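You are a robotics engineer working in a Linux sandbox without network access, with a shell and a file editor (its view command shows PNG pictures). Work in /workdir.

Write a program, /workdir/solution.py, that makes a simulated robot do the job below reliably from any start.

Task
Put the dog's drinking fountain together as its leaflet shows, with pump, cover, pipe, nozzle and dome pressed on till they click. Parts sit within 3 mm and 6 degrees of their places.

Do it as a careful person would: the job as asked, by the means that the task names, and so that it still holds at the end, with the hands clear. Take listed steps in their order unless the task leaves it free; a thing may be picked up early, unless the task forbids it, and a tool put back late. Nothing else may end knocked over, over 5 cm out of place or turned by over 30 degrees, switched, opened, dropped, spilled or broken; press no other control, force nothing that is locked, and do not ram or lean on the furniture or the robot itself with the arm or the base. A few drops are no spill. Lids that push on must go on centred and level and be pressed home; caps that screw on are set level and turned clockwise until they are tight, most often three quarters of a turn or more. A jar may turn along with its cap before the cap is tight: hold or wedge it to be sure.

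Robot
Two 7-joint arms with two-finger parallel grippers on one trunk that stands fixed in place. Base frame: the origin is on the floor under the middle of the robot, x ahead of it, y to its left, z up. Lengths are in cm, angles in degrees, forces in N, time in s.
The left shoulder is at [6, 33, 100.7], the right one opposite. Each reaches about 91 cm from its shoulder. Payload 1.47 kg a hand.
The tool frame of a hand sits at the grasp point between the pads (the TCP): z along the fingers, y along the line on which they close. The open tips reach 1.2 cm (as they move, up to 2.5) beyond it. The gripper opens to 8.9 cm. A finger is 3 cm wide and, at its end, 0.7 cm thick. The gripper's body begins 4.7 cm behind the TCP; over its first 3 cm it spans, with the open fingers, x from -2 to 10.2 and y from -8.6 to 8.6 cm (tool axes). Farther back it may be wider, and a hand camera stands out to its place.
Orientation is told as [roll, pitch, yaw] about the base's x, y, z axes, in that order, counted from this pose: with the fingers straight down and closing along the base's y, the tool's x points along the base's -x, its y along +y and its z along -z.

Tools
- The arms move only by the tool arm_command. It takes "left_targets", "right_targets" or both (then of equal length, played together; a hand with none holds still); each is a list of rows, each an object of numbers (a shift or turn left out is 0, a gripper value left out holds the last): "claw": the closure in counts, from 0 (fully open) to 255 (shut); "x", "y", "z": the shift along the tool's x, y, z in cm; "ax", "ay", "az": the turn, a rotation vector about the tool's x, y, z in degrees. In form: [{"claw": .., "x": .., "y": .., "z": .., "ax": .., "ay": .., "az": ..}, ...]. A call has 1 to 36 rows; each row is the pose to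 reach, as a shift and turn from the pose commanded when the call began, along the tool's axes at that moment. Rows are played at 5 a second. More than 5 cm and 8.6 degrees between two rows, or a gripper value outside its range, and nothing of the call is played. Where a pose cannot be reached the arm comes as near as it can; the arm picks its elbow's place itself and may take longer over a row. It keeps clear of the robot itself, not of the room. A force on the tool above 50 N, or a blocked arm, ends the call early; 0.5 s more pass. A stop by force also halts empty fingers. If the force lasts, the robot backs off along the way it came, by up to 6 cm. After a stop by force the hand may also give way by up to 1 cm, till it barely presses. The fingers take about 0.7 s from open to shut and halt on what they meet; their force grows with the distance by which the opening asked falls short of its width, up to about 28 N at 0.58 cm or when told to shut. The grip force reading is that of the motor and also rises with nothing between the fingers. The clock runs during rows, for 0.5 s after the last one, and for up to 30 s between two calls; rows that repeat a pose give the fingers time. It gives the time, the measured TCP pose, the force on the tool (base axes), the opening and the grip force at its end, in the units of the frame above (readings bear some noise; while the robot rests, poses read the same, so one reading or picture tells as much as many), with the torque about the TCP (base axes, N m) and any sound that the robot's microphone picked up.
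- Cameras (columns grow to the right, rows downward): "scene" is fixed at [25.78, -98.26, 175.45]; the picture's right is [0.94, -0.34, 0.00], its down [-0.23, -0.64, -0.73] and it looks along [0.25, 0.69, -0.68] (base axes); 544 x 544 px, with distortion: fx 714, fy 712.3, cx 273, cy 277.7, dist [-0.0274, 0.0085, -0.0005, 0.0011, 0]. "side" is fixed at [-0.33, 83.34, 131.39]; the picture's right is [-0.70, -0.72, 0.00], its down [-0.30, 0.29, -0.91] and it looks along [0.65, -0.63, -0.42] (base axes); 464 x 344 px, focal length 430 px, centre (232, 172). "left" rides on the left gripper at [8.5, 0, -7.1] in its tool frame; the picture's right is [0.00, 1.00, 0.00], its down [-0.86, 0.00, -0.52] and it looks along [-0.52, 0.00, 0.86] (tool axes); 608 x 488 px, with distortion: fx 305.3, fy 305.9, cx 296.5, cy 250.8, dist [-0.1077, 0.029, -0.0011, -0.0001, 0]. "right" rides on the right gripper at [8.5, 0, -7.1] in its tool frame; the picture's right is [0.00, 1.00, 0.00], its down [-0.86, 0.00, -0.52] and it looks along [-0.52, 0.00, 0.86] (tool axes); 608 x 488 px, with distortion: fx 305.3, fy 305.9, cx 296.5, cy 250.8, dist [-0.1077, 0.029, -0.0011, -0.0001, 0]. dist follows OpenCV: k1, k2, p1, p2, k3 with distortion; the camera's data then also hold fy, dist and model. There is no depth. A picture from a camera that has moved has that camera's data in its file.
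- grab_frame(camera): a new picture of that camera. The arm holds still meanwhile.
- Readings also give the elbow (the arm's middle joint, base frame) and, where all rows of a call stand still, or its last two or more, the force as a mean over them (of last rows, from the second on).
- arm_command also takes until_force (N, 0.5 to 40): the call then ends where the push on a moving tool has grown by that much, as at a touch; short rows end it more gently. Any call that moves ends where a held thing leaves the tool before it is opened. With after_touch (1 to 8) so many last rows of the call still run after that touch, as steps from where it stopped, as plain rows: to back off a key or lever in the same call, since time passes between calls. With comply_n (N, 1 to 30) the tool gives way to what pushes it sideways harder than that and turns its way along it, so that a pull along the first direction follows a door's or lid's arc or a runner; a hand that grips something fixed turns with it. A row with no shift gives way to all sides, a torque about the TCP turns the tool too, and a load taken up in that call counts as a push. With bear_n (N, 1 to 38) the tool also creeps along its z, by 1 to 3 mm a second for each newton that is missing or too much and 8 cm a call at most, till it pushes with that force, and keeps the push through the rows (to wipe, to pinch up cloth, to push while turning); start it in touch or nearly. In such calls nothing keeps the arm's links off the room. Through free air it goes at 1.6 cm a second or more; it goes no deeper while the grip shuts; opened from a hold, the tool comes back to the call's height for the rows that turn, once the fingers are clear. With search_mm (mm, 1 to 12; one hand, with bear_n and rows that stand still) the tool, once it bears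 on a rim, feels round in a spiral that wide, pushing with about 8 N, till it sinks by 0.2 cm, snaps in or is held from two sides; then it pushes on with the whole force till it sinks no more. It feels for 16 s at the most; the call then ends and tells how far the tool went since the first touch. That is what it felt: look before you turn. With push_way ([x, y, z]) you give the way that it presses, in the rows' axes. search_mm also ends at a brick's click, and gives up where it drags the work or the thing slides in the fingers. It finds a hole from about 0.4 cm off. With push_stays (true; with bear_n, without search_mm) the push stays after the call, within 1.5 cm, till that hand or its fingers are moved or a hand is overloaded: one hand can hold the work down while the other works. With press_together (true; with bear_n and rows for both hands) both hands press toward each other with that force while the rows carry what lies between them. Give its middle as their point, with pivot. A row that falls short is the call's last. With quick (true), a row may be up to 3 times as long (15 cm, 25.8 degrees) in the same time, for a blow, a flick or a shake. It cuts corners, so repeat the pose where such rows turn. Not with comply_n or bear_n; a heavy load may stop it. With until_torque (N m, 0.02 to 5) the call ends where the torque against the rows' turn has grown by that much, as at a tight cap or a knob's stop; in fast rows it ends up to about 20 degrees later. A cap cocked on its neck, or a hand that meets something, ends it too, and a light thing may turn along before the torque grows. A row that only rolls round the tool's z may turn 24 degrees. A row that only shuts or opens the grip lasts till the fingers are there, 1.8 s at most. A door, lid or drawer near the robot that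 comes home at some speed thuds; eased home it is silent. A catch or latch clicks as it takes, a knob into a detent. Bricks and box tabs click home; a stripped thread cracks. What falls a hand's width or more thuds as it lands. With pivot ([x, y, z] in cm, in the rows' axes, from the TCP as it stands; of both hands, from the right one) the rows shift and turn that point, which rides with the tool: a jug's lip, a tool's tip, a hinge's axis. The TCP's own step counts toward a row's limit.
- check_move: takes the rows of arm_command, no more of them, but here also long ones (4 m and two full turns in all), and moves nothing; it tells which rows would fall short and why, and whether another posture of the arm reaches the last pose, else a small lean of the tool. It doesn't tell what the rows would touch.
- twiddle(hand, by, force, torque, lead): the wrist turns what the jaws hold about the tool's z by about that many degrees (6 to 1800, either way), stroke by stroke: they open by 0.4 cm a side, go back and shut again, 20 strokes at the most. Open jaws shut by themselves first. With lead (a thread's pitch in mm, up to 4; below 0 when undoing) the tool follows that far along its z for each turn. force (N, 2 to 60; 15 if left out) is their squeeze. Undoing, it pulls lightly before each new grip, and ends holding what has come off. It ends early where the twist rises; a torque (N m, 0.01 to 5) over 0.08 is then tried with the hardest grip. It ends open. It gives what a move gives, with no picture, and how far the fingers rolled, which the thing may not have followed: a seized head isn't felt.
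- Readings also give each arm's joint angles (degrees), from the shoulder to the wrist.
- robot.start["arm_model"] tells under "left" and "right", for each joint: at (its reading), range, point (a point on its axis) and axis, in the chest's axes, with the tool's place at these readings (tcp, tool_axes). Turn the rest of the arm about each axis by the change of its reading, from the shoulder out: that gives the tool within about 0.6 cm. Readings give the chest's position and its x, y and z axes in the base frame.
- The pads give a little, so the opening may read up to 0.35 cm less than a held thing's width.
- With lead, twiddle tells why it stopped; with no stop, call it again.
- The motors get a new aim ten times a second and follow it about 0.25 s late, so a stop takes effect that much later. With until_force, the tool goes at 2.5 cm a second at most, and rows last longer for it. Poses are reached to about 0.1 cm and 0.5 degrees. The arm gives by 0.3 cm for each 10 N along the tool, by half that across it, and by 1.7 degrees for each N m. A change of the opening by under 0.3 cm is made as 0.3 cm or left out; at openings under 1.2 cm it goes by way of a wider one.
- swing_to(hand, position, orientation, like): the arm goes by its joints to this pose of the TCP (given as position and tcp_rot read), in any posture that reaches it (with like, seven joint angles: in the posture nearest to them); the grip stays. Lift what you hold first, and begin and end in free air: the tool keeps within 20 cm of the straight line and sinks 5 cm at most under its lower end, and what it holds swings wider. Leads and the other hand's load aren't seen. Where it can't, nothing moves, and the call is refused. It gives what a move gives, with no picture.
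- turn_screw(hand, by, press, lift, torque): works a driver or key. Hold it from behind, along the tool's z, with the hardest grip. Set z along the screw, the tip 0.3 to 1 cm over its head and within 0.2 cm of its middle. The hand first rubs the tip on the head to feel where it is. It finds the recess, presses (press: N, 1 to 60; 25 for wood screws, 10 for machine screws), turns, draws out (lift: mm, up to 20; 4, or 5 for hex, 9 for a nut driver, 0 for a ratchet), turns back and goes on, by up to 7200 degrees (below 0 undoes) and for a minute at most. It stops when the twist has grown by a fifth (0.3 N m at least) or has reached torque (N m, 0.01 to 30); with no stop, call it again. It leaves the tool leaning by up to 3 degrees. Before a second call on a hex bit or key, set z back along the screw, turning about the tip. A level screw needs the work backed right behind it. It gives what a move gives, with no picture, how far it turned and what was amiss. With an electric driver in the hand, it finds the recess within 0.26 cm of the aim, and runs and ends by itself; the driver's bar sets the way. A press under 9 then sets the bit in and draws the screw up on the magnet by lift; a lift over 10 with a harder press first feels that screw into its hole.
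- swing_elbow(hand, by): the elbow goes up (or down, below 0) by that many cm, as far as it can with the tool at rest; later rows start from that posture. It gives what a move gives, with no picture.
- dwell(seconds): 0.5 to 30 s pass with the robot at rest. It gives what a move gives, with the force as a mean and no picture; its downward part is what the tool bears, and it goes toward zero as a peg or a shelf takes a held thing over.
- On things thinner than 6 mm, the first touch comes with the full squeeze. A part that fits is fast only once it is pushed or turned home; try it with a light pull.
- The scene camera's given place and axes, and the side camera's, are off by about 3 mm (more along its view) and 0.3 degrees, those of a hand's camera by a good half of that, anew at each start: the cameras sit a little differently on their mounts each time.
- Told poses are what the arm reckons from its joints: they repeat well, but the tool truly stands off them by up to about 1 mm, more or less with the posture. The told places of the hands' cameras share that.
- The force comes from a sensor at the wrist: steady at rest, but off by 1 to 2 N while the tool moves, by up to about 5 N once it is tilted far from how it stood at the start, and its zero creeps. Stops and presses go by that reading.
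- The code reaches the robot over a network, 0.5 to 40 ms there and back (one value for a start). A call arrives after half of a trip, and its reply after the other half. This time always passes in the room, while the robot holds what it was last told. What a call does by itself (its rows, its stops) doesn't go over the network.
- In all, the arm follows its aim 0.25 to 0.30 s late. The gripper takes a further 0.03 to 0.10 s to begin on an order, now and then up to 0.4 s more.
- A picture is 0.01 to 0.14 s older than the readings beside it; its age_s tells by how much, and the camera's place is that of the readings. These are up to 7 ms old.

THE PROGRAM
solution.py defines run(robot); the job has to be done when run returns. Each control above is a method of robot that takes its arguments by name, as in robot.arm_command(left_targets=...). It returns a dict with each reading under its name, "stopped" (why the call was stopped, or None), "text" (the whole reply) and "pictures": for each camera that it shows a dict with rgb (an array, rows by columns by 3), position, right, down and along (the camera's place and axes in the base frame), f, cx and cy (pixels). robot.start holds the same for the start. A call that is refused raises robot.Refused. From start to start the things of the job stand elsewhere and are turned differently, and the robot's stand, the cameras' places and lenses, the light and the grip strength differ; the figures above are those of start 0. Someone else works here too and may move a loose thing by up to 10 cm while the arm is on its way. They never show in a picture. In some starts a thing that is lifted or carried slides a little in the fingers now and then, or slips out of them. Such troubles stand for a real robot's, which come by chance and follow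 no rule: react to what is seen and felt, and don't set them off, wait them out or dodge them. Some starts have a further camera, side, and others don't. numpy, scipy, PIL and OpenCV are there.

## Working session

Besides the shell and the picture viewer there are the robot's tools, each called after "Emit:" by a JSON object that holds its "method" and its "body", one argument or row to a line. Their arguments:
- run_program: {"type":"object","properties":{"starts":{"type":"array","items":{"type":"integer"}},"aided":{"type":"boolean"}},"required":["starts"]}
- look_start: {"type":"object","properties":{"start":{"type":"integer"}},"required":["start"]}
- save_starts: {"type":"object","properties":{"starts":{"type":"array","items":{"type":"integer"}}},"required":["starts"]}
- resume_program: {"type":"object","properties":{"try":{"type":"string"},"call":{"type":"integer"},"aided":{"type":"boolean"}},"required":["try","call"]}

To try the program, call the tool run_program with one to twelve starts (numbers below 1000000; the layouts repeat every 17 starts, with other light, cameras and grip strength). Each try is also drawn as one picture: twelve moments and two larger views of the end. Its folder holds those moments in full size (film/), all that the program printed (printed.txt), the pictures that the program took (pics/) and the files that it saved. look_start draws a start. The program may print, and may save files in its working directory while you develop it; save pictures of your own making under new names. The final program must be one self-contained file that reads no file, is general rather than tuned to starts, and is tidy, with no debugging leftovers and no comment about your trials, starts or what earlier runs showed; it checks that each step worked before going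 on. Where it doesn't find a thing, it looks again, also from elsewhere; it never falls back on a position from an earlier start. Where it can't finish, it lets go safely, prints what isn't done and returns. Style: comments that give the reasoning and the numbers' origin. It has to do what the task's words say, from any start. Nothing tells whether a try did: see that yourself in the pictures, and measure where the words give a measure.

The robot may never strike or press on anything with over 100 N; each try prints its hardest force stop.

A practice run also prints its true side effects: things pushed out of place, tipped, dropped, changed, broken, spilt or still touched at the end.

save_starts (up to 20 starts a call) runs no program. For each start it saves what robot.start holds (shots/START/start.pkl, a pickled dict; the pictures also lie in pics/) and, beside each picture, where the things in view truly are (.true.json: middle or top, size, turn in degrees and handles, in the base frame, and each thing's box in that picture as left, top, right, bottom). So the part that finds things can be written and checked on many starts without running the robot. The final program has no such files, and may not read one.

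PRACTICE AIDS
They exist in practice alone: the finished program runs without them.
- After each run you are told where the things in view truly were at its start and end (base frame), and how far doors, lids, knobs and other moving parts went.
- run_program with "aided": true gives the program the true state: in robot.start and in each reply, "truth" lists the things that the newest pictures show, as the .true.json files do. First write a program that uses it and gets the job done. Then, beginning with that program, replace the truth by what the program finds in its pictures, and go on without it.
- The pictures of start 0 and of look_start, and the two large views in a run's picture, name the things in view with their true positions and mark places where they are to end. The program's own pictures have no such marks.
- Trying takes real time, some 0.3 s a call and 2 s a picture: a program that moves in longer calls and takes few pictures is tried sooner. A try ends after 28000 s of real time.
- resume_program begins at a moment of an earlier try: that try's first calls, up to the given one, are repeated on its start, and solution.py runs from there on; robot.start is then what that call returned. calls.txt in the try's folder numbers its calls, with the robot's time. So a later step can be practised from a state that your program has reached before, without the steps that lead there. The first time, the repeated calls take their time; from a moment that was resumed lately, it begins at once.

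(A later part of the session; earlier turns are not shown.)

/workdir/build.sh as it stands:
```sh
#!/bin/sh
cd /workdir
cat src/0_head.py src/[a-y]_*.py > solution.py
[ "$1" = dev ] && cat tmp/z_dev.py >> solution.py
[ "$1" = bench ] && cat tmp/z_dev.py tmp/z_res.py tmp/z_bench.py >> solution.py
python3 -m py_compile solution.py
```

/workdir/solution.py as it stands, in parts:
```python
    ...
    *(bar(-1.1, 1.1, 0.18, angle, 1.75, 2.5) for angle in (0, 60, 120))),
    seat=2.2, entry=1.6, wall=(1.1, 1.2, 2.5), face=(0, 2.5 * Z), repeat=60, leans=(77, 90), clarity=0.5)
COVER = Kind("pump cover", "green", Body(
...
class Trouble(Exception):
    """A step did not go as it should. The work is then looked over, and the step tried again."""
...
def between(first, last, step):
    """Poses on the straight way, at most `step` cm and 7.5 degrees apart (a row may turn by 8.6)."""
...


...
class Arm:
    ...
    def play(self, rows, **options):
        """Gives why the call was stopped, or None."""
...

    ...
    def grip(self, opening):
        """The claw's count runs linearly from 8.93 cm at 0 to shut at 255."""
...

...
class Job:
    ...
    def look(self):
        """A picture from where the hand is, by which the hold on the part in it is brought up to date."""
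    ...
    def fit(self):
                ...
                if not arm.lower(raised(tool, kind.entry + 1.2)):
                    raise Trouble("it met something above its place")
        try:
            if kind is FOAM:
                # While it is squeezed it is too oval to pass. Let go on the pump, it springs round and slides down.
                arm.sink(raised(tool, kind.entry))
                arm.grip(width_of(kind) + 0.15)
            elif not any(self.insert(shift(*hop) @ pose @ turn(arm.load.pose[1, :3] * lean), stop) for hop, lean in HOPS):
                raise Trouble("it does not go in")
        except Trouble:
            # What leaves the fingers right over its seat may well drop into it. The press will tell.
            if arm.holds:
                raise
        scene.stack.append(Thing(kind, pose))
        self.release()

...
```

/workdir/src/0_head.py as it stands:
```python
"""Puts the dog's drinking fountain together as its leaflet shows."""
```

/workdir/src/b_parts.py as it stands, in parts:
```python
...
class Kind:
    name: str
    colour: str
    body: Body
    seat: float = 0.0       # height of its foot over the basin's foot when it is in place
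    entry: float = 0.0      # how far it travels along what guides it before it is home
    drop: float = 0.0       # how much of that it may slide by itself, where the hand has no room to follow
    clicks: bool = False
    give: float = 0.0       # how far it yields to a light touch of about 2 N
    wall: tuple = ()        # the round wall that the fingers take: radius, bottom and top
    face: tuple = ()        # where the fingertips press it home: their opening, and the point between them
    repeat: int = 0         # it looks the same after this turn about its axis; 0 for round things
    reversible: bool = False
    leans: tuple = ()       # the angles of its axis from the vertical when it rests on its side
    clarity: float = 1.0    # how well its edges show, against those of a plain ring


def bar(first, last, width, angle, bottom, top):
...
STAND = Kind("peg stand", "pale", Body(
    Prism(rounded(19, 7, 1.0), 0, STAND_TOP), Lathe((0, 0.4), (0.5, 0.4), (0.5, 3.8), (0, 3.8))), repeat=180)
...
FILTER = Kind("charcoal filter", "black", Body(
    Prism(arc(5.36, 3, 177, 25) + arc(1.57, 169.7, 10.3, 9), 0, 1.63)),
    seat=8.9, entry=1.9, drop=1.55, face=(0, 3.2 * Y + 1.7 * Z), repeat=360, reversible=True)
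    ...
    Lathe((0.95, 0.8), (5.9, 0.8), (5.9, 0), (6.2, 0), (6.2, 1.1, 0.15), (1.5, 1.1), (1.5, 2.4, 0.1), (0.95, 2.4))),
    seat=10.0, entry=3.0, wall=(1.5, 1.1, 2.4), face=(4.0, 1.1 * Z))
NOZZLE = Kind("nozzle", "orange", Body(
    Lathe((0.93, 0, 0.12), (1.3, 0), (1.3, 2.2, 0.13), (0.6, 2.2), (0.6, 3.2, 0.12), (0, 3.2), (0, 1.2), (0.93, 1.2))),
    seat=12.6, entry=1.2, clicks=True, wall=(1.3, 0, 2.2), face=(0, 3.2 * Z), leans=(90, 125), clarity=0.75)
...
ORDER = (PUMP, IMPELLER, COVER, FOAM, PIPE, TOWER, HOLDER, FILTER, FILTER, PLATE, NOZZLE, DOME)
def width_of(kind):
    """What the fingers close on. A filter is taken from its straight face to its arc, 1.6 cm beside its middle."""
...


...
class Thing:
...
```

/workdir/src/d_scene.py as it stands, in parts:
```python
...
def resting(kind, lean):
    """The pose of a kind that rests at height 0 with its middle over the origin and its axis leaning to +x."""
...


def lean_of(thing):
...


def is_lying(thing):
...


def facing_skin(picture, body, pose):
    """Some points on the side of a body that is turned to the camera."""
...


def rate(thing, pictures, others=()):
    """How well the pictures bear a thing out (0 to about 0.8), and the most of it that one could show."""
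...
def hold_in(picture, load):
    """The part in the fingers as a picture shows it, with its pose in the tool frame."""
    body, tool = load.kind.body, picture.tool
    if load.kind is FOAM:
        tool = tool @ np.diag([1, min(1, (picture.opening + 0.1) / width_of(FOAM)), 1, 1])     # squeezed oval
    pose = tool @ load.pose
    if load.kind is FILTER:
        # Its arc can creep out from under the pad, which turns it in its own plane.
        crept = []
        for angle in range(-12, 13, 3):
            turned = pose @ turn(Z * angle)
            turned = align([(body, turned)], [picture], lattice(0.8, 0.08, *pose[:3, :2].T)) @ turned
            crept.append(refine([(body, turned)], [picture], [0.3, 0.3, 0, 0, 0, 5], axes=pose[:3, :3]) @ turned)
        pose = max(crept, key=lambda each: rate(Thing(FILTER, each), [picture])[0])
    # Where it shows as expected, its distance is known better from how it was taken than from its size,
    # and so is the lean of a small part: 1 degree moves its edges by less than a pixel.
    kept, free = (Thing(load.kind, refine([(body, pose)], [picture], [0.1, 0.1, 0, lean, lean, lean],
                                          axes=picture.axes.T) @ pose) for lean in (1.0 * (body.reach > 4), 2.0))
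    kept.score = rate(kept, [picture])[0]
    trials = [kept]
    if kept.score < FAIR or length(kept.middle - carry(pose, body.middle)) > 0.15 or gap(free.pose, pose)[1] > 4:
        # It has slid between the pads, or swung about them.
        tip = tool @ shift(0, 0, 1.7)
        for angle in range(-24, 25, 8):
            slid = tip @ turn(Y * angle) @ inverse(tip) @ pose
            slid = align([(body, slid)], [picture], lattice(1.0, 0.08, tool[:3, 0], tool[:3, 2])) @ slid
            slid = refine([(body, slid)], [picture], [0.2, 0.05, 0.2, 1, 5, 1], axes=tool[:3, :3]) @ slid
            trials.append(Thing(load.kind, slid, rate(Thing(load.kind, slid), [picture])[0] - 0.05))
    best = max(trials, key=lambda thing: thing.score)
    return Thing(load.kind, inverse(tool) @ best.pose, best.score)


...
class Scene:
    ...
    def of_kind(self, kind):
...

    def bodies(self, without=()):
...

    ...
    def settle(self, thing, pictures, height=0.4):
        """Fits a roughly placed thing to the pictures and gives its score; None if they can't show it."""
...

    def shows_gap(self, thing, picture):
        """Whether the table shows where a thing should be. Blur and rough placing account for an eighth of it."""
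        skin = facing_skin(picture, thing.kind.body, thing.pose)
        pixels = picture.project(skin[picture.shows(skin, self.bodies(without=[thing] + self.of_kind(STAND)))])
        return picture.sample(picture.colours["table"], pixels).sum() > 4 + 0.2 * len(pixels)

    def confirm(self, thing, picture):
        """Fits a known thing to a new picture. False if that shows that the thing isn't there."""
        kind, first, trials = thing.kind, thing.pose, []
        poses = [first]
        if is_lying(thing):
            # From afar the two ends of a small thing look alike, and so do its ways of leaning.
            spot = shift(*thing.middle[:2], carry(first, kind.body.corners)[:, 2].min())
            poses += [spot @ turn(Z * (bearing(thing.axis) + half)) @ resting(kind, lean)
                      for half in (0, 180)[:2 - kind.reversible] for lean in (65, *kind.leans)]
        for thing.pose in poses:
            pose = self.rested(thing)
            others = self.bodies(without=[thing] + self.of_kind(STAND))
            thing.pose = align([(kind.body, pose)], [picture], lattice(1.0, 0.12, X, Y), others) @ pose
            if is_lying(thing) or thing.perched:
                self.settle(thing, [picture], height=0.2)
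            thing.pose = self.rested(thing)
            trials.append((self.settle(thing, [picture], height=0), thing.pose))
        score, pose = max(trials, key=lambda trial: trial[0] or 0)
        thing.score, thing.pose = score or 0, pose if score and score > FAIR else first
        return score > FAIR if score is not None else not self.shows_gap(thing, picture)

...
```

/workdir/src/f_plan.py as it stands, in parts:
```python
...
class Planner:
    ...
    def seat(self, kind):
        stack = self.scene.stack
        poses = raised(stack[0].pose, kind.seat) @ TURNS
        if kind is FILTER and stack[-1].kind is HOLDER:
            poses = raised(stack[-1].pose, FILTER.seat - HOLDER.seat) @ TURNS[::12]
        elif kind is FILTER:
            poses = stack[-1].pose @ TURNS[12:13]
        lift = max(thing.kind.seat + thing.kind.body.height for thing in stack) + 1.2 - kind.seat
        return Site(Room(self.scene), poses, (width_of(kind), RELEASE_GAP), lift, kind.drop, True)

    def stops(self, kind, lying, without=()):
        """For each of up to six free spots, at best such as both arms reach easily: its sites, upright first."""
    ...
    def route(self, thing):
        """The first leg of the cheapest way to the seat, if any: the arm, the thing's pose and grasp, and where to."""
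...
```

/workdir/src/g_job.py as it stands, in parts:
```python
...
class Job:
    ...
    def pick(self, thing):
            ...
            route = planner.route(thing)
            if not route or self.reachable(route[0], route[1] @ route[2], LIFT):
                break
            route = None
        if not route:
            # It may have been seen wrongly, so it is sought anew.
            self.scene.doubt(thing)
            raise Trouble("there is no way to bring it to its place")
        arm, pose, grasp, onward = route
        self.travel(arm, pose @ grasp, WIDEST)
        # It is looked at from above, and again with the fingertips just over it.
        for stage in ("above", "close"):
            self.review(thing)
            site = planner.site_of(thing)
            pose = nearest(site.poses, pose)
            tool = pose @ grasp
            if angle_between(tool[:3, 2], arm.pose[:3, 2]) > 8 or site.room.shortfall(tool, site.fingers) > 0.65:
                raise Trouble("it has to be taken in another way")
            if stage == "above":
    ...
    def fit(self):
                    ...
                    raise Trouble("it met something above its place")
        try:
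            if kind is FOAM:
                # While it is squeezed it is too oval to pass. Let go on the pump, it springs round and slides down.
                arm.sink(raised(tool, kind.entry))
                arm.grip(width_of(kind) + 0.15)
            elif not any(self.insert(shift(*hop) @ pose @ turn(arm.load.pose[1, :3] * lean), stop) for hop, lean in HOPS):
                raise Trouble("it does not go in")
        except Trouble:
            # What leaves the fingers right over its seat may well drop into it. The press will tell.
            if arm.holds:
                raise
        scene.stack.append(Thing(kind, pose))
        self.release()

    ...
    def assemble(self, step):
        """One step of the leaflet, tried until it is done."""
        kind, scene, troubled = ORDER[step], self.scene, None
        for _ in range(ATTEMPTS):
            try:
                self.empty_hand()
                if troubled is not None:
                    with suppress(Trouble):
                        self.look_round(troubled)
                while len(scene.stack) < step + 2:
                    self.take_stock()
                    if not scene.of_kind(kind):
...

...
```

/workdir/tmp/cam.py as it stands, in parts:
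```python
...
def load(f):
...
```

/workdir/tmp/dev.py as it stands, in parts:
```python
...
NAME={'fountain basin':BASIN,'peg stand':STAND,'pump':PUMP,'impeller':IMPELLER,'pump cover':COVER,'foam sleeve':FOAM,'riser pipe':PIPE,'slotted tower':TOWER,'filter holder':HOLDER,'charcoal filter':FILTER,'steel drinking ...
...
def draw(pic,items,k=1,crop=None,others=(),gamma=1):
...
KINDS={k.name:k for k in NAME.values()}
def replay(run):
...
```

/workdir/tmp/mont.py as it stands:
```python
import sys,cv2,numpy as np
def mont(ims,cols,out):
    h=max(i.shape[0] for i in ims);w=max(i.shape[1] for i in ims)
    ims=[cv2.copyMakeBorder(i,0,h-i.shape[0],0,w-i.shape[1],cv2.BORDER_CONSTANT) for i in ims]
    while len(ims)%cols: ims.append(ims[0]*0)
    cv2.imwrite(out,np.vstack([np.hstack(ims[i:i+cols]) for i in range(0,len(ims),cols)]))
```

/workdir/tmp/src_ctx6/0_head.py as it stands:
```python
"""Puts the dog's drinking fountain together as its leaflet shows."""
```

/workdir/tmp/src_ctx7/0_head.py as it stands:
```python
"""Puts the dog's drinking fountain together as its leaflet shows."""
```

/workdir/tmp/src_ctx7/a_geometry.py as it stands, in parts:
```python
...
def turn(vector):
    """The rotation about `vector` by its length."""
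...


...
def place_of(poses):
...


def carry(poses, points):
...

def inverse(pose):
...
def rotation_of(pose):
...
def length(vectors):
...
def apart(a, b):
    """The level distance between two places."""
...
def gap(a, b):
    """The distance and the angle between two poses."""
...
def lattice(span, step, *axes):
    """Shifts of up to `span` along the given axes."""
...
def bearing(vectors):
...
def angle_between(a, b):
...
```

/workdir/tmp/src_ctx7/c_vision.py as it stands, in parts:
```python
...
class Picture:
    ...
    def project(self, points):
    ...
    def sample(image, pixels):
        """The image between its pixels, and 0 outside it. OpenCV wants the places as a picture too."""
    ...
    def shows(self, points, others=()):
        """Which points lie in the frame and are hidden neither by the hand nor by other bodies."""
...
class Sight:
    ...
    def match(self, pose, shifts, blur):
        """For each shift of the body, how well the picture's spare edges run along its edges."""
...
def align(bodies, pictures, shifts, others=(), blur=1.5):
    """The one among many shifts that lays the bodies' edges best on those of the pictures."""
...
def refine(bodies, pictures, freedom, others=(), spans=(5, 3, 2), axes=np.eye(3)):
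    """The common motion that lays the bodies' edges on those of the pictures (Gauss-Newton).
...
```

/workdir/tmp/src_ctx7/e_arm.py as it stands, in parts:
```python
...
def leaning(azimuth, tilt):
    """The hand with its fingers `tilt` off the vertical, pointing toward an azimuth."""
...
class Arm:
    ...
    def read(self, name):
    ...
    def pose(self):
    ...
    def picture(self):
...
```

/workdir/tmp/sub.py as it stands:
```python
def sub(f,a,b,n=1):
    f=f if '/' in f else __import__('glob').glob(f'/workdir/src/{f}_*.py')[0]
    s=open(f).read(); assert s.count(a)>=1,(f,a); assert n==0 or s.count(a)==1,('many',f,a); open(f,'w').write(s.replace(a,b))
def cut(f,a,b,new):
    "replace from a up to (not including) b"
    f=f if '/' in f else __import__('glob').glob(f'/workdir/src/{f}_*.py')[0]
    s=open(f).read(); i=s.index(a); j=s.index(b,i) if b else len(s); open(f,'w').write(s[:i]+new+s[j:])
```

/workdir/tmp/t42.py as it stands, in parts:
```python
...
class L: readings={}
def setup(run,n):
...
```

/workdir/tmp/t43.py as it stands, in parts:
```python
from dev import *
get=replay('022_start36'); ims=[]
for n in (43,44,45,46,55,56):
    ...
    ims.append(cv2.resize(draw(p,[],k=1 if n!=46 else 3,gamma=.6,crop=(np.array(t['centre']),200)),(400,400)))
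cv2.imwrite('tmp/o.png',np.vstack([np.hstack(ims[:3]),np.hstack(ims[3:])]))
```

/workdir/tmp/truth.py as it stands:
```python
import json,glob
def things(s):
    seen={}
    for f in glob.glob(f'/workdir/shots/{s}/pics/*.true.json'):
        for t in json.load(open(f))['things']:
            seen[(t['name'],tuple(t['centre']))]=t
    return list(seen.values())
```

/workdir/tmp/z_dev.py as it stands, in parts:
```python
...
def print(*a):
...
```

```bash
cd /workdir && cat > tmp/ed.py <<'EOF'
from sub import *
cut('d','    if load.kind is FILTER:\n        # Its arc','    # Where it shows as expected','')
sub('d','''    best = max(trials, key=lambda thing: thing.score)
    return Thing(load.kind, inverse''','''    if load.kind is FILTER and picture.opening < width_of(FILTER) - 0.1:
        # Its arc has crept out from under the pad, which turns it in its own plane.
        for angle in range(-12, 13, 3):
            crept = pose @ turn(Z * angle)
            crept = align([(body, crept)], [picture], lattice(0.8, 0.08, *pose[:3, :2].T)) @ crept
            crept = refine([(body, crept)], [picture], [0.3, 0.3, 0, 1, 1, 5], axes=pose[:3, :3]) @ crept
            trials.append(Thing(FILTER, crept, rate(Thing(FILTER, crept), [picture])[0] - 0.05))
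    best = max(trials, key=lambda thing: thing.score)
    return Thing(load.kind, inverse''')
EOF
(cd tmp; python3 ed.py); python3 tmp/t44.py $(cd runs; ls -d 02[12]_*)
```

```text
start26 38 4.85 0.64 [ 0.17 -0.08 -0.08] 0.7 0 -0.1
start26 42 4.85 0.71 [-0.17  0.15 -0.05] 0.4 0 -0.0
start26 45 4.85 0.63 [-0.07 -0.   -0.18] 0.3 0 -0.5
start5 38 4.88 0.57 [ 0.01 -0.02 -0.15] 0.1 0 0.0
start34 46 4.87 0.67 [-0.18  0.03  0.04] 1.0 1 0.1
start36 44 4.52 0.54 [-0.23  0.25 -0.04] 1.5 0 -5.4
start36 45 4.52 0.55 [-0.28  0.28 -0.08] 1.4 1 -4.8
start36 56 5.04 0.34 [-0.34  0.02 -0.04] 0.5 9 -5.3
start36 57 4.96 0.3 [-0.9   0.48 -0.67] 26.1 36 -9.4
start36 58 4.88 0.32 [-1.46  0.52 -0.95] 7.1 11 -11.6
start37 42 4.84 0.6 [-0.06  0.19  0.01] 0.3 0 0.1
start38 39 4.84 0.4 [ 0.06 -0.05  0.15] 1.1 3 -1.8
start38 40 4.8 0.4 [0.01 0.03 0.07] 1.5 2 -2.0
start41 41 4.76 0.78 [-0.12  0.02 -0.16] 0.2 1 0.6
start41 46 4.88 0.67 [-0.21  0.15 -0.06] 0.2 0 0.4
start41 53 4.72 0.62 [-0.22  0.05 -0.1 ] 0.4 0 0.4
start41 54 4.72 0.58 [-0.25  0.05 -0.14] 0.9 1 0.2
start50 38 4.64 0.52 [-0.14  0.2   0.07] 1.0 0 -0.4
start50 42 4.84 0.59 [0.09 0.16 0.07] 0.9 0 0.0
66 [0.57 0.11 0.05 0.4 ] [0.67 0.25 0.13 1.55]
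```

```bash
cd /workdir && cat > tmp/t45.py <<'EOF'
from dev import *
get=replay('022_start36'); p,sc,load,T=get(44); body=FILTER.body
pose=p.tool@load.pose; R=[]
for angle in range(-12,13,3):
    c=pose@turn(Z*angle); c=align([(body,c)],[p],lattice(.8,.08,*pose[:3,:2].T))@c
    o=[]
    for fr,sp in (([.3,.3,0,1,1,5],(5,3,2)),([.3,.3,.2,2,2,5],(8,5,3,2))):
        d=refine([(body,c)],[p],fr,spans=sp,axes=pose[:3,:3])@c; o+=[round(rate(Thing(FILTER,d),[p])[0],2),round(bearing(d[:3,0]),1),carry(d,body.middle)]
    print(angle,*o); R.append((o[3],d))
h=p.tool@hold_in(p,load).pose
cv2.imwrite('tmp/o.png',np.hstack([draw(p,[(body,m)],k=2,gamma=.55,crop=(carry(m,np.array([0,2.5,1.7])),340)) for m in (h,max(R,key=lambda r:r[0])[1])]))
EOF
python3 tmp/t45.py
```

```text
-12 0.47 122.2 [63.07 10.29 90.11] 0.51 123.5 [63.05 10.24 89.99]
-9 0.44 125.2 [63.18 10.14 90.11] 0.51 125.1 [63.09 10.17 89.99]
-6 0.45 127.9 [63.25 10.05 90.12] 0.51 128.6 [63.18 10.04 89.98]
-3 0.44 131.1 [63.32  9.94 90.12] 0.55 134.6 [63.38  9.82 89.99]
0 0.5 136.7 [63.5   9.75 90.12] 0.68 141.9 [63.63  9.58 89.96]
3 0.55 139.3 [63.57  9.66 90.12] 0.68 141.9 [63.63  9.58 89.96]
6 0.55 139.9 [63.6   9.65 90.12] 0.68 142.0 [63.64  9.58 89.96]
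9 0.54 142.7 [63.7   9.56 90.12] 0.68 142.0 [63.64  9.57 89.96]
12 0.49 145.2 [63.81  9.49 90.12] 0.52 146.7 [63.84  9.44 89.99]
```

```bash
cd /workdir && cat > tmp/ed.py <<'EOF'
from sub import *
cut('d','    if load.kind is FILTER and picture.opening','    best = max(trials, key=lambda thing: thing.score)\n    return Thing(load.kind, inverse','''    if load.kind is FILTER:
        # Its arc can creep out from under the pad, which turns it in its own plane.
        for angle in range(-12, 13, 4):
            crept = pose @ turn(Z * angle)
            crept = align([(body, crept)], [picture], lattice(0.8, 0.08, *pose[:3, :2].T)) @ crept
            crept = refine([(body, crept)], [picture], [0.3, 0.3, 0.2, 2, 2, 5], spans=(8, 5, 3, 2)) @ crept
            trials.append(Thing(FILTER, crept, rate(Thing(FILTER, crept), [picture])[0] - 0.05))
''')
EOF
(cd tmp; python3 ed.py); python3 tmp/t44.py $(cd runs; ls -d 02[12]_*)
```

```text
start26 38 4.85 0.64 [ 0.17 -0.08 -0.08] 0.7 0 -0.1
start26 42 4.85 0.71 [-0.17  0.15 -0.05] 0.4 0 -0.0
start26 45 4.85 0.63 [-0.08 -0.01 -0.18] 0.3 0 -0.5
start5 38 4.88 0.57 [ 0.01 -0.02 -0.15] 0.1 0 0.0
start5 44 4.85 0.56 [-0.01 -0.05 -0.14] 2.3 1 0.2
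start34 38 4.83 0.72 [-0.26  0.11 -0.08] 0.2 0 0.5
start34 46 4.87 0.67 [-0.18  0.03  0.04] 1.0 1 0.1
start36 44 4.52 0.63 [-0.06  0.07 -0.14] 0.5 0 -0.0
start36 45 4.52 0.65 [-0.15  0.14 -0.15] 1.0 1 -0.1
start36 56 5.04 0.6 [ 0.17 -0.12 -0.04] 3.9 9 1.4
start36 57 4.96 0.36 [-0.42  0.34  0.08] 29.6 36 -1.1
start36 58 4.88 0.32 [-0.14  0.1   0.29] 4.0 11 0.6
start37 42 4.84 0.6 [-0.12  0.31 -0.1 ] 0.6 0 0.1
start37 43 4.84 0.64 [-0.15  0.23 -0.17] 1.8 1 0.4
start38 39 4.84 0.64 [ 0.28 -0.04 -0.17] 2.9 3 -0.0
start38 40 4.8 0.58 [ 0.32 -0.   -0.18] 2.0 2 -0.5
start41 41 4.76 0.78 [-0.12  0.02 -0.16] 0.2 1 0.6
start41 46 4.88 0.67 [-0.21  0.15 -0.06] 0.2 0 0.4
start41 49 4.84 0.52 [-0.12  0.08 -0.18] 0.5 0 -0.0
start41 50 4.84 0.5 [-0.02  0.05 -0.16] 0.3 1 0.2
start41 53 4.72 0.66 [-0.04  0.15 -0.22] 0.1 0 -0.7
start41 54 4.72 0.61 [-0.07  0.13 -0.28] 0.1 1 -0.6
start50 38 4.64 0.6 [-0.11  0.18 -0.03] 0.5 0 0.5
start50 39 4.64 0.64 [-0.13  0.13 -0.05] 0.5 1 0.2
start50 42 4.84 0.59 [0.09 0.16 0.07] 0.9 0 0.0
66 [0.61 0.12 0.07 0.25] [0.7  0.24 0.17 0.65]
```

```bash
cd /workdir && cat > tmp/ed.py <<'EOF'
from sub import *
sub('d','''            trials.append(Thing(FILTER, crept, rate(Thing(FILTER, crept), [picture])[0] - 0.05))
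''','''            if abs(rotation_of(inverse(pose) @ crept)[2]) > 2:
                trials.append(Thing(FILTER, crept, rate(Thing(FILTER, crept), [picture])[0] - 0.05))
''')
EOF
(cd tmp; python3 ed.py); python3 tmp/t44.py $(cd runs; ls -d 02[12]_*) | tail -14; cat tmp/t34.py | head -30
```

```text
start36 57 4.96 0.36 [-0.42  0.34  0.08] 29.6 36 -1.1
start36 58 4.88 0.32 [-0.14  0.1   0.29] 4.0 11 0.6
start37 42 4.84 0.6 [-0.06  0.19  0.01] 0.3 0 0.1
start38 39 4.84 0.54 [-0.1   0.01 -0.  ] 3.4 3 -4.2
start38 40 4.8 0.53 [ 0.23 -0.   -0.1 ] 2.3 2 -0.4
start41 41 4.76 0.78 [-0.12  0.02 -0.16] 0.2 1 0.6
start41 46 4.88 0.67 [-0.21  0.15 -0.06] 0.2 0 0.4
start41 49 4.84 0.41 [-0.61 -0.01 -0.15] 0.7 0 -10.4
start41 53 4.72 0.62 [-0.22  0.05 -0.1 ] 0.4 0 0.4
start41 54 4.72 0.58 [-0.25  0.05 -0.14] 0.9 1 0.2
start50 38 4.64 0.6 [-0.11  0.18 -0.03] 0.5 0 0.5
start50 39 4.64 0.64 [-0.13  0.13 -0.05] 0.5 1 0.2
start50 42 4.84 0.59 [0.09 0.16 0.07] 0.9 0 0.0
66 [0.6  0.12 0.05 0.4 ] [0.67 0.23 0.14 1.2 ]
from dev import *
out=[]
for run in sys.argv[1:]:
    get=replay(run)
    for n in range(8,len(get.L)+1):
        p,sc,load,T=get(n)
        if load: p.add_to_hand(load.kind.body,p.tool@load.pose)
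        for th in sc.loose+sc.stack[:1]:
            if apart(th.middle,place_of(p.tool))>22+th.kind.body.radius: continue
            c=[t for t in T if NAME.get(t['name']) is th.kind]
            d=min([apart(t['centre'],th.middle) for t in c],default=-1)
            others=sc.bodies([th]+sc.of_kind(STAND))
            skin=facing_skin(p,th.kind.body,th.pose); px=p.project(skin[p.shows(skin,others)])
            seen=p.sample(p.open_view,px).sum()
            if seen<8: continue
            out.append((run,n,th.kind.name,d,seen/len(skin),p.sample(p.colours['table'],px).sum()/seen,p.sample(p.colours[th.kind.colour],px).sum()/seen))
pickle.dump(out,open(f'tmp/t34_{sys.argv[1]}.pkl','wb'))
```

```bash
cd /workdir && cat > tmp/ed.py <<'EOF'
from sub import *
cut('d','        for angle in range(-12, 13, 4):','    best = max(trials, key=lambda thing: thing.score)\n    return Thing(load.kind, inverse','''        turns = []
        for angle in range(-12, 13, 4):
            crept = pose @ turn(Z * angle)
            crept = align([(body, crept)], [picture], lattice(0.8, 0.08, *pose[:3, :2].T)) @ crept
            crept = refine([(body, crept)], [picture], [0.3, 0.3, 0.2, 2, 2, 5], spans=(8, 5, 3, 2)) @ crept
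            turns.append(Thing(FILTER, crept, rate(Thing(FILTER, crept), [picture])[0]))
        crept = max(turns, key=lambda thing: thing.score)
        trials += [crept] * int(gap(crept.pose, kept.pose)[1] > 2)
''')
EOF
(cd tmp; python3 ed.py); python3 tmp/t44.py $(cd runs; ls -d 02[12]_*) | tail -22;  (python3 tmp/t34.py $(cd runs; ls -d 022_start3*) & python3 tmp/t34.py $(cd runs; ls -d 022_start[45]* 021*); wait); python3 - <<'EOF'
import pickle,numpy as np
O=pickle.load(open('tmp/t34_022_start34.pkl','rb'))+pickle.load(open('tmp/t34_021_start26.pkl','rb'))
for k in sorted({o[2] for o in O}):
    a=np.array([o[5] for o in O if o[2]==k and 0<=o[3]<.5]); b=np.array([o[5] for o in O if o[2]==k and o[3]>3])
    print(k,len(a),np.percentile(a,[50,95,99,100]).round(2),np.sort(b).round(2)[:12])
EOF
```

```text
start26 38 4.85 0.64 [ 0.17 -0.08 -0.08] 0.7 0 -0.1
start26 42 4.85 0.71 [-0.17  0.15 -0.05] 0.4 0 -0.0
start26 45 4.85 0.63 [-0.07 -0.   -0.18] 0.3 0 -0.5
start5 38 4.88 0.57 [ 0.01 -0.02 -0.15] 0.1 0 0.0
start5 44 4.85 0.61 [-0.01 -0.05 -0.14] 2.3 1 0.2
start34 46 4.87 0.67 [-0.18  0.03  0.04] 1.0 1 0.1
start36 44 4.52 0.68 [-0.06  0.07 -0.14] 0.5 0 -0.0
start36 45 4.52 0.65 [-0.15  0.14 -0.15] 1.0 1 -0.1
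start36 56 5.04 0.65 [ 0.17 -0.12 -0.04] 3.9 9 1.4
start36 57 4.96 0.36 [-0.42  0.34  0.08] 29.6 36 -1.1
start36 58 4.88 0.37 [-0.14  0.1   0.29] 4.0 11 0.6
start37 42 4.84 0.6 [-0.06  0.19  0.01] 0.3 0 0.1
start38 39 4.84 0.69 [ 0.28 -0.04 -0.17] 2.9 3 -0.0
start38 40 4.8 0.58 [ 0.32 -0.   -0.18] 2.0 2 -0.5
start41 41 4.76 0.78 [-0.12  0.02 -0.16] 0.2 1 0.6
start41 46 4.88 0.67 [-0.21  0.15 -0.06] 0.2 0 0.4
start41 53 4.72 0.62 [-0.22  0.05 -0.1 ] 0.4 0 0.4
start41 54 4.72 0.58 [-0.25  0.05 -0.14] 0.9 1 0.2
start50 38 4.64 0.65 [-0.11  0.18 -0.03] 0.5 0 0.5
start50 39 4.64 0.64 [-0.13  0.13 -0.05] 0.5 1 0.2
start50 42 4.84 0.59 [0.09 0.16 0.07] 0.9 0 0.0
66 [0.61 0.12 0.05 0.4 ] [0.68 0.22 0.15 0.95]
basin 521 [0.   0.   0.01 0.05] [0.36 0.41]
charcoal filter 326 [0.   0.04 0.09 0.26] []
dome 141 [0.   0.02 0.04 0.07] []
filter holder 84 [0.   0.   0.01 0.01] []
foam sleeve 57 [0.   0.04 0.07 0.08] []
impeller 41 [0.   0.08 0.11 0.11] [1.]
nozzle 150 [0.   0.03 0.03 0.05] []
peg stand 355 [0.   0.02 0.05 0.1 ] []
pump 28 [0.   0.05 0.08 0.09] []
pump cover 59 [0.   0.02 0.04 0.05] [0.51]
riser pipe 58 [0. 0. 0. 0.] []
slotted tower 145 [0.   0.   0.   0.02] []
steel plate 150 [0.02 0.33 0.47 0.54] [1.]
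```

```bash
cd /workdir && cat > tmp/ed.py <<'EOF'
from sub import *
sub('b','''    clarity: float = 1.0    # how well its edges show, against those of a plain ring
''','''    clarity: float = 1.0    # how well its edges show, against those of a plain ring
    holes: float = 0.0      # the share of it through which, or mirrored in which, the table can show
''')
sub('b','seat=10.0, entry=3.0, wall=(1.5, 1.1, 2.4), face=(4.0, 1.1 * Z))','seat=10.0, entry=3.0, wall=(1.5, 1.1, 2.4), face=(4.0, 1.1 * Z), holes=0.45)')
sub('d','> 4 + 0.2 * len(pixels)','> 4 + (0.2 + thing.kind.holes) * len(pixels)')
sub('d','''                      for half in (0, 180)[:2 - kind.reversible] for lean in (65, *kind.leans)]
''','''                      for half in (0, 180)[:2 - kind.reversible] for lean in (65, *kind.leans)]
            poses += [spot @ turn(Z * angle) @ resting(kind, 0) for angle in range(0, kind.repeat or 1, 20)]
''')
sub('d',"and so do its ways of leaning.","and so do its ways of resting.")
sub('g','''        arm, pose, grasp, onward = route
''','''        arm, pose, grasp, onward = route
        planner.tried.append(grasp)
''')
sub('g','''        kind, scene, troubled = ORDER[step], self.scene, None
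''','''        kind, scene, troubled = ORDER[step], self.scene, None
        self.planner.tried.clear()
''')
EOF
(cd tmp; python3 ed.py); cat > tmp/t47.py <<'EOF'
from dev import *
import re,time
for run in sys.argv[1:]:
    get=replay(run); log=open(f'runs/{run}/log.txt').read().split('\n')
    for a,b in zip(log,log[1:]):
        m=re.match(r' pic(\d+)',a); c=re.match(r'  confirm (.*) (True|False)',b)
        if not(m and c): continue
        n=int(m[1]); kind=KINDS[c[1]]
        p,sc,load,T=get(n)
        for th in sc.of_kind(kind):
            if not is_lying(th): continue
            t=[t for t in T if NAME.get(t['name']) is kind]
            if not t: continue
            t=t[0]; e0=length(th.middle-t['centre']); t0=time.time(); r=sc.confirm(th,p); e=length(th.middle-t['centre'])
            if e>.25 or abs(lean_of(th)-t['tilt'])>5: print(run,n,kind.name,r,round(th.score,2),'lean',round(lean_of(th)),t['tilt'],'err',round(e0,2),'->',round(e,2),round(time.time()-t0,1))
            elif e0>.3: print('   healed',run,n,kind.name,round(e0,2),round(th.score,2))
EOF
python3 tmp/t47.py $(cd runs; ls -d 022_start3* 021*) > tmp/a.txt & python3 tmp/t47.py $(cd runs; ls -d 022_start[45]*); wait; cat tmp/a.txt
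```

```text
022_start40 48 nozzle True 0.69 lean 79 90 err 0.17 -> 1.3 0.4
   healed 022_start40 51 nozzle 1.3 0.87
   healed 022_start40 57 nozzle 0.63 0.86
022_start42 50 nozzle True 0.81 lean 90 90 err 0.21 -> 0.34 0.4
   healed 022_start47 13 impeller 0.43 0.9
   healed 022_start47 19 impeller 0.39 0.84
   healed 022_start50 60 nozzle 0.58 0.81
   healed 022_start50 66 nozzle 0.92 0.84
022_start38 52 nozzle True 0.81 lean 90 90 err 0.16 -> 0.26 0.7
```

```bash
cd /workdir && cat > tmp/t48.py <<'EOF'
from dev import *
get=replay('022_start40'); p,sc,load,T=get(48); th=sc.of_kind(NOZZLE)[0]; first=th.pose.copy()
a=draw(p,[(NOZZLE.body,first)],k=5,crop=(th.middle,220)); 
S=Scene.settle
def s(self,t,ps,height=.4):
    r=S(self,t,ps,height); print(height,r and round(r,2),round(lean_of(t)),round(bearing(t.axis)),t.middle); return r
Scene.settle=s
sc.confirm(th,p)
cv2.imwrite('tmp/o.png',np.hstack([a,draw(p,[(NOZZLE.body,th.pose)],k=5,crop=(th.middle,220))]))
EOF
python3 tmp/t48.py
```

```text
0.2 0.67 91 33 [82.38 13.51 75.39]
0 0.67 90 33 [82.38 13.49 75.33]
0.2 0.48 68 36 [82.45 13.63 75.92]
0 0.48 68 37 [82.43 13.61 75.83]
0.2 0.67 91 33 [82.38 13.51 75.39]
0 0.66 90 33 [82.38 13.5  75.33]
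0.2 0.46 121 30 [82.33 13.48 75.38]
0 0.43 125 29 [82.38 13.5  75.37]
0.2 0.43 70 -147 [82.21 13.47 75.87]
0 0.42 70 -149 [82.19 13.45 75.79]
0.2 0.71 79 -150 [81.36 12.85 75.35]
0 0.69 79 -150 [81.38 12.91 75.6 ]
0.2 0.49 126 -140 [81.47 12.89 75.38]
0 0.46 125 -139 [81.55 12.94 75.37]
0 0.45 0 161 [81.67 13.07 75.63]
```

View /workdir/tmp/o.png

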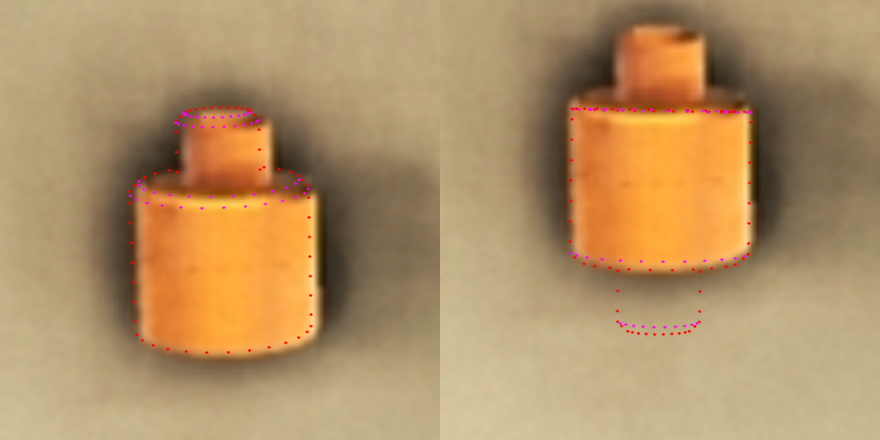

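```bash
cd /workdir && cat > tmp/ed.py <<'EOF'
from sub import *
cut('d','    def shows_gap(','    def confirm(','''    def bareness(self, thing, picture):
        """The share of a thing in whose stead the picture shows the table. A few stray points don't count."""
        skin = facing_skin(picture, thing.kind.body, thing.pose)
        pixels = picture.project(skin[picture.shows(skin, self.bodies(without=[thing] + self.of_kind(STAND)))])
        return (picture.sample(picture.colours["table"], pixels).sum() - 4) / max(len(pixels), 1)

    def shows_gap(self, thing, picture):
        """Blur and rough placing account for an eighth of a thing at the most."""
        return self.bareness(thing, picture) > 0.2 + thing.kind.holes

''')
sub('d','''            trials.append((self.settle(thing, [picture], height=0), thing.pose))
        score, pose = max(trials, key=lambda trial: trial[0] or 0)
''','''            trials.append((self.settle(thing, [picture], height=0), thing.pose, max(0, self.bareness(thing, picture))))
        score, pose, _ = max(trials, key=lambda trial: (trial[0] or 0) - trial[2])
''')
EOF
(cd tmp; python3 ed.py); python3 tmp/t47.py $(cd runs; ls -d 022_start3* 021*) > tmp/a.txt & python3 tmp/t47.py $(cd runs; ls -d 022_start[45]*); wait; cat tmp/a.txt; cat > tmp/t49.py <<'EOF'
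from t42 import *
import re,time
# replan every first pick offline and compare with what was chosen
for run in sys.argv[1:]:
    log=open(f'runs/{run}/log.txt').read().split('\n'); get,p,sc0,load,arms,pl=setup(run,7)
    for a,b in zip(log,log[1:]):
        r=re.match(r'ROUTE (.*) (left|right) \[(.*?)\] tilt(\d+) az(\S+) -> (\S+)',a); m=re.match(r' pic(\d+)',b)
        if not(m and r): continue
        d=get.L[int(m[1])-1]; mk=lambda l:[Thing(KINDS[k],q.copy()) for k,q in l]
        sc0.stack,sc0.loose,sc0.level=mk(d['stack']),mk(d['loose']),d['level']
        old=np.array(r[3].split(),float); th=min(sc0.of_kind(KINDS[r[1]]),key=lambda t:apart(t.middle,old)); t0=time.time()
        n=pl.route(th)
        if n is None: print(run,a,'=> NONE'); continue
        T=n[1]@n[2]
        if length(place_of(T)-old)>.1 or n[3].is_seat!=(r[6]=='seat'): print(run[9:],r[1],r[2],old,r[4],r[6][:4],'=>',n[0].side,place_of(T),round(angle_between(T[:3,2],-Z)),n[3].is_seat,round(time.time()-t0))
EOF
cd /workdir; python3 tmp/t49.py $(cd runs; ls -d 022_start3* 021*) > tmp/a.txt & python3 tmp/t49.py $(cd runs; ls -d 022_start[45]*); wait; cat tmp/a.txt
```

```text
   healed 022_start40 51 nozzle 1.3 0.87
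   healed 022_start40 57 nozzle 0.63 0.86
022_start42 50 nozzle True 0.81 lean 90 90 err 0.21 -> 0.34 0.4
   healed 022_start47 13 impeller 0.43 0.9
   healed 022_start47 19 impeller 0.39 0.84
   healed 022_start50 60 nozzle 0.58 0.81
   healed 022_start50 66 nozzle 0.92 0.84
022_start38 52 nozzle True 0.81 lean 90 90 err 0.16 -> 0.26 0.4
40 impeller left [55.76 40.23 77.87] 0 seat => left [55.33 40.16 78.41] 10 True 1
40 nozzle right [ 51.14 -26.58  76.97] 40 seat => right [ 51.68 -26.9   76.97] 30 True 4
41 impeller left [47.36 27.23 77.77] 0 seat => left [47.24 27.09 78.31] 10 True 1
41 charcoal filter right [ 74.1  -33.1   76.45] 0 [ => right [ 67.67 -33.1   76.9 ] 8 True 0
41 dome left [79.24 28.85 76.59] 10 seat => left [79.46 28.68 76.68] 19 True 2
42 impeller left [69.24 24.85 77.9 ] 0 seat => left [69.06 24.85 78.44] 10 True 1
42 nozzle left [47.87  2.05 77.  ] 40 seat => left [47.51  1.54 77.  ] 30 True 4
44 impeller left [49.23 43.51 77.87] 0 seat => left [49.05 43.48 78.41] 10 True 1
44 charcoal filter right [ 56.61 -42.93  76.55] 0 seat => right [ 56.61 -42.93  76.88] 0 True 0
44 nozzle left [52.52 35.71 77.77] 40 seat => left [52.43 35.09 77.76] 30 True 4
47 impeller left [49.23 16.01 77.74] 44 seat => left [48.55 15.98 77.83] 37 False 3
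47 impeller right [44.45 16.07 77.1 ] 57 seat => right [45.54 16.14 77.59] 50 False 3
47 impeller right [44.44 16.41 77.09] 50 seat => right [45.78 16.41 77.65] 30 False 3
49 impeller left [81.91 20.41 78.12] 19 seat => left [82.4  20.31 78.52] 19 True 3
49 charcoal filter right [ 56.73 -20.71  76.58] 0 [ => left [ 50.6  -21.62  76.91] 0 True 0
50 impeller left [72.16 35.45 77.94] 0 seat => left [71.98 35.45 78.48] 10 True 1
50 nozzle left [51.54 30.02 77.04] 40 seat => left [52.05 30.39 77.04] 30 True 4
50 nozzle left [51.33 21.89 77.04] 40 seat => left [51.65 22.43 77.04] 30 True 4
50 nozzle left [51.33 21.89 77.04] 40 seat => left [51.65 22.43 77.04] 30 True 4
50 nozzle left [51.33 21.89 77.04] 40 seat => left [51.65 22.43 77.04] 30 True 4
26 impeller left [56.55 42.14 78.01] 10 seat => left [55.9  42.1  78.41] 10 True 1
26 nozzle left [74.4  34.47 76.68] 57 seat => left [73.69 34.82 76.68] 57 True 3
5 impeller left [53.21 25.54 78.73] 0 seat => left [53.07 25.44 79.27] 10 True 1
5 nozzle left [49.72  0.16 76.74] 57 seat => left [49.03  0.56 76.74] 57 True 5
34 impeller left [62.89 35.04 78.01] 10 seat => left [62.89 35.04 78.41] 10 True 1
34 pump cover left [ 55.1  -14.37  77.02] 10 seat => left [ 54.93 -14.2   77.02] 10 True 1
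34 nozzle left [60.66  5.59 76.97] 40 seat => left [60.53  4.98 76.97] 30 True 4
35 impeller left [78.03 25.13 78.04] 10 seat => left [77.38 25.18 78.44] 10 True 0
35 charcoal filter right [ 66.66 -27.7   76.58] 0 [ => right [ 66.5  -27.54  77.03] 8 True 0
35 nozzle left [62.13 35.1  76.71] 57 seat => left [61.34 35.22 76.71] 57 True 4
36 impeller left [53.89  6.1  77.87] 0 seat => left [53.74  6.21 78.41] 10 True 1
36 impeller left [54.98 15.73 77.87] 0 seat => left [54.81 15.8  78.41] 10 True 1
36 slotted tower left [84.09 28.9  82.18] 27 seat => left [83.45 28.89 82.13] 19 True 0
36 charcoal filter left [66.4   6.69 86.59] 0 seat => left [66.4   6.69 86.84] 0 True 1
022_start36 ROUTE charcoal filter left [66.44  6.54 86.77] tilt6 az-41 -> seat => NONE
022_start36 ROUTE charcoal filter left [66.08  6.56 86.55] tilt15 az-44 -> seat => NONE
37 impeller left [56.71 38.08 77.86] 0 seat => left [56.53 38.08 78.4 ] 10 True 1
37 nozzle left [53.61 44.45 76.96] 40 seat => left [54.2  44.64 76.96] 30 True 3
37 nozzle left [60.83 19.64 76.96] 40 seat => left [61.15 20.18 76.96] 30 True 3
38 impeller left [58.36 20.83 77.89] 0 seat => left [58.19 20.88 78.43] 10 True 1
38 nozzle right [ 60.24 -10.75  77.24] 30 seat => right [ 60.93 -11.15  76.99] 30 True 4
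38 dome left [82.78 24.11 76.85] 27 seat => left [82.59 24.2  76.85] 33 True 2
```

```bash
cd /workdir && cat > tmp/ed.py <<'EOF'
from sub import *
sub('b','seat=2.2, entry=1.6, wall=(1.1, 1.2, 2.5), face=(0, 2.5 * Z), repeat=60, leans=(77, 90), clarity=0.5)','seat=2.2, entry=1.6, drop=0.6, wall=(1.1, 1.2, 2.5), face=(0, 2.5 * Z), repeat=60, leans=(77, 90), clarity=0.5)')
sub('g','''                raise Trouble("it does not go in")
''','''                raise Trouble("it does not go in")
            # A filter whose far end lands on the holder's divider swings in the fingers with no force to be felt.
            if kind is FILTER and self.look() and 6 < angle_between((arm.pose @ arm.load.pose)[:3, 2], Z) < 174:
                raise Trouble("it has caught on the holder")
''')
EOF
(cd tmp; python3 ed.py); cat > tmp/z_drop.py <<'EOF'

# ---- artificial slips
RNG=np.random.default_rng(0); DROPS={}
_init2=Job.__init__
def _i2(s,r):
    global RNG
    _init2(s,r); RNG=np.random.default_rng(int(abs(r.start['pictures']['left']['rgb'].astype(float).sum())))
    for k in RNG.permutation(len(ORDER))[:4]: DROPS[ORDER[k]]=RNG.random()<0.25,RNG.random()
    print('The drops:',[(k.name,v[0],round(v[1],1)) for k,v in DROPS.items()])
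Job.__init__=_i2
_move2=Arm.move
def _m2(s,*p,**k):
    if s.load and s.load.kind in DROPS and not k.get('touch'):
        at_lift,share=DROPS[s.load.kind]
        if at_lift or len(p)>2:
            path=[row for ends in zip([s.pose,*p],p) for row in between(*ends,1.5)]
            del DROPS[s.load.kind]
            _move2(s,*path[:1+int(share*len(path))],step=4)
            w=s.opening; s.grip(w+1.0); s.play([{'z':0}]*5); s.grip(0)
            print(f'  DROPPED {s.load.kind.name} at {place_of(s.pose@s.load.pose)}')
            raise Trouble('slipped (test)')
    return _move2(s,*p,**k)
Arm.move=_m2
ATTEMPTS=6
EOF
sed -i 's|^python3 -m py_compile|[ "$1" = drop ] \&\& cat tmp/z_dev.py tmp/z_drop.py >> solution.py\npython3 -m py_compile|' build.sh; ./build.sh drop; python3 tmp/t49.py 022_start44 022_start35; python3 - <<'EOF'
import pickle,glob
d=pickle.load(open(glob.glob('/workdir/shots/*/start.pkl')[0],'rb')); print(d['pictures'].keys())
EOF
```

```text
44 charcoal filter right [ 56.61 -42.93  76.55] 0 seat => right [ 56.61 -42.93  76.88] 0 True 0
44 nozzle left [52.52 35.71 77.77] 40 seat => left [52.43 35.09 77.76] 30 True 4
35 charcoal filter right [ 66.66 -27.7   76.58] 0 [ => right [ 66.5  -27.54  77.03] 8 True 0
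35 nozzle left [62.13 35.1  76.71] 57 seat => left [61.34 35.22 76.71] 57 True 4
dict_keys(['scene', 'right', 'left', 'side'])
```

```bash
cd /workdir && cat > tmp/ed.py <<'EOF'
from sub import *
cut('g','            # A filter whose far end','        except Trouble:\n            # What leaves','''            if kind is FILTER:
                # If its far end lands on the holder's divider, it swings in the fingers with no force to be felt.
                self.look()
                if 6 < angle_between((arm.pose @ arm.load.pose)[:3, 2], Z) < 174:
                    raise Trouble("it has caught on the holder")
''')
EOF
(cd tmp; python3 ed.py); ./build.sh drop
```

```text
(no output)
```

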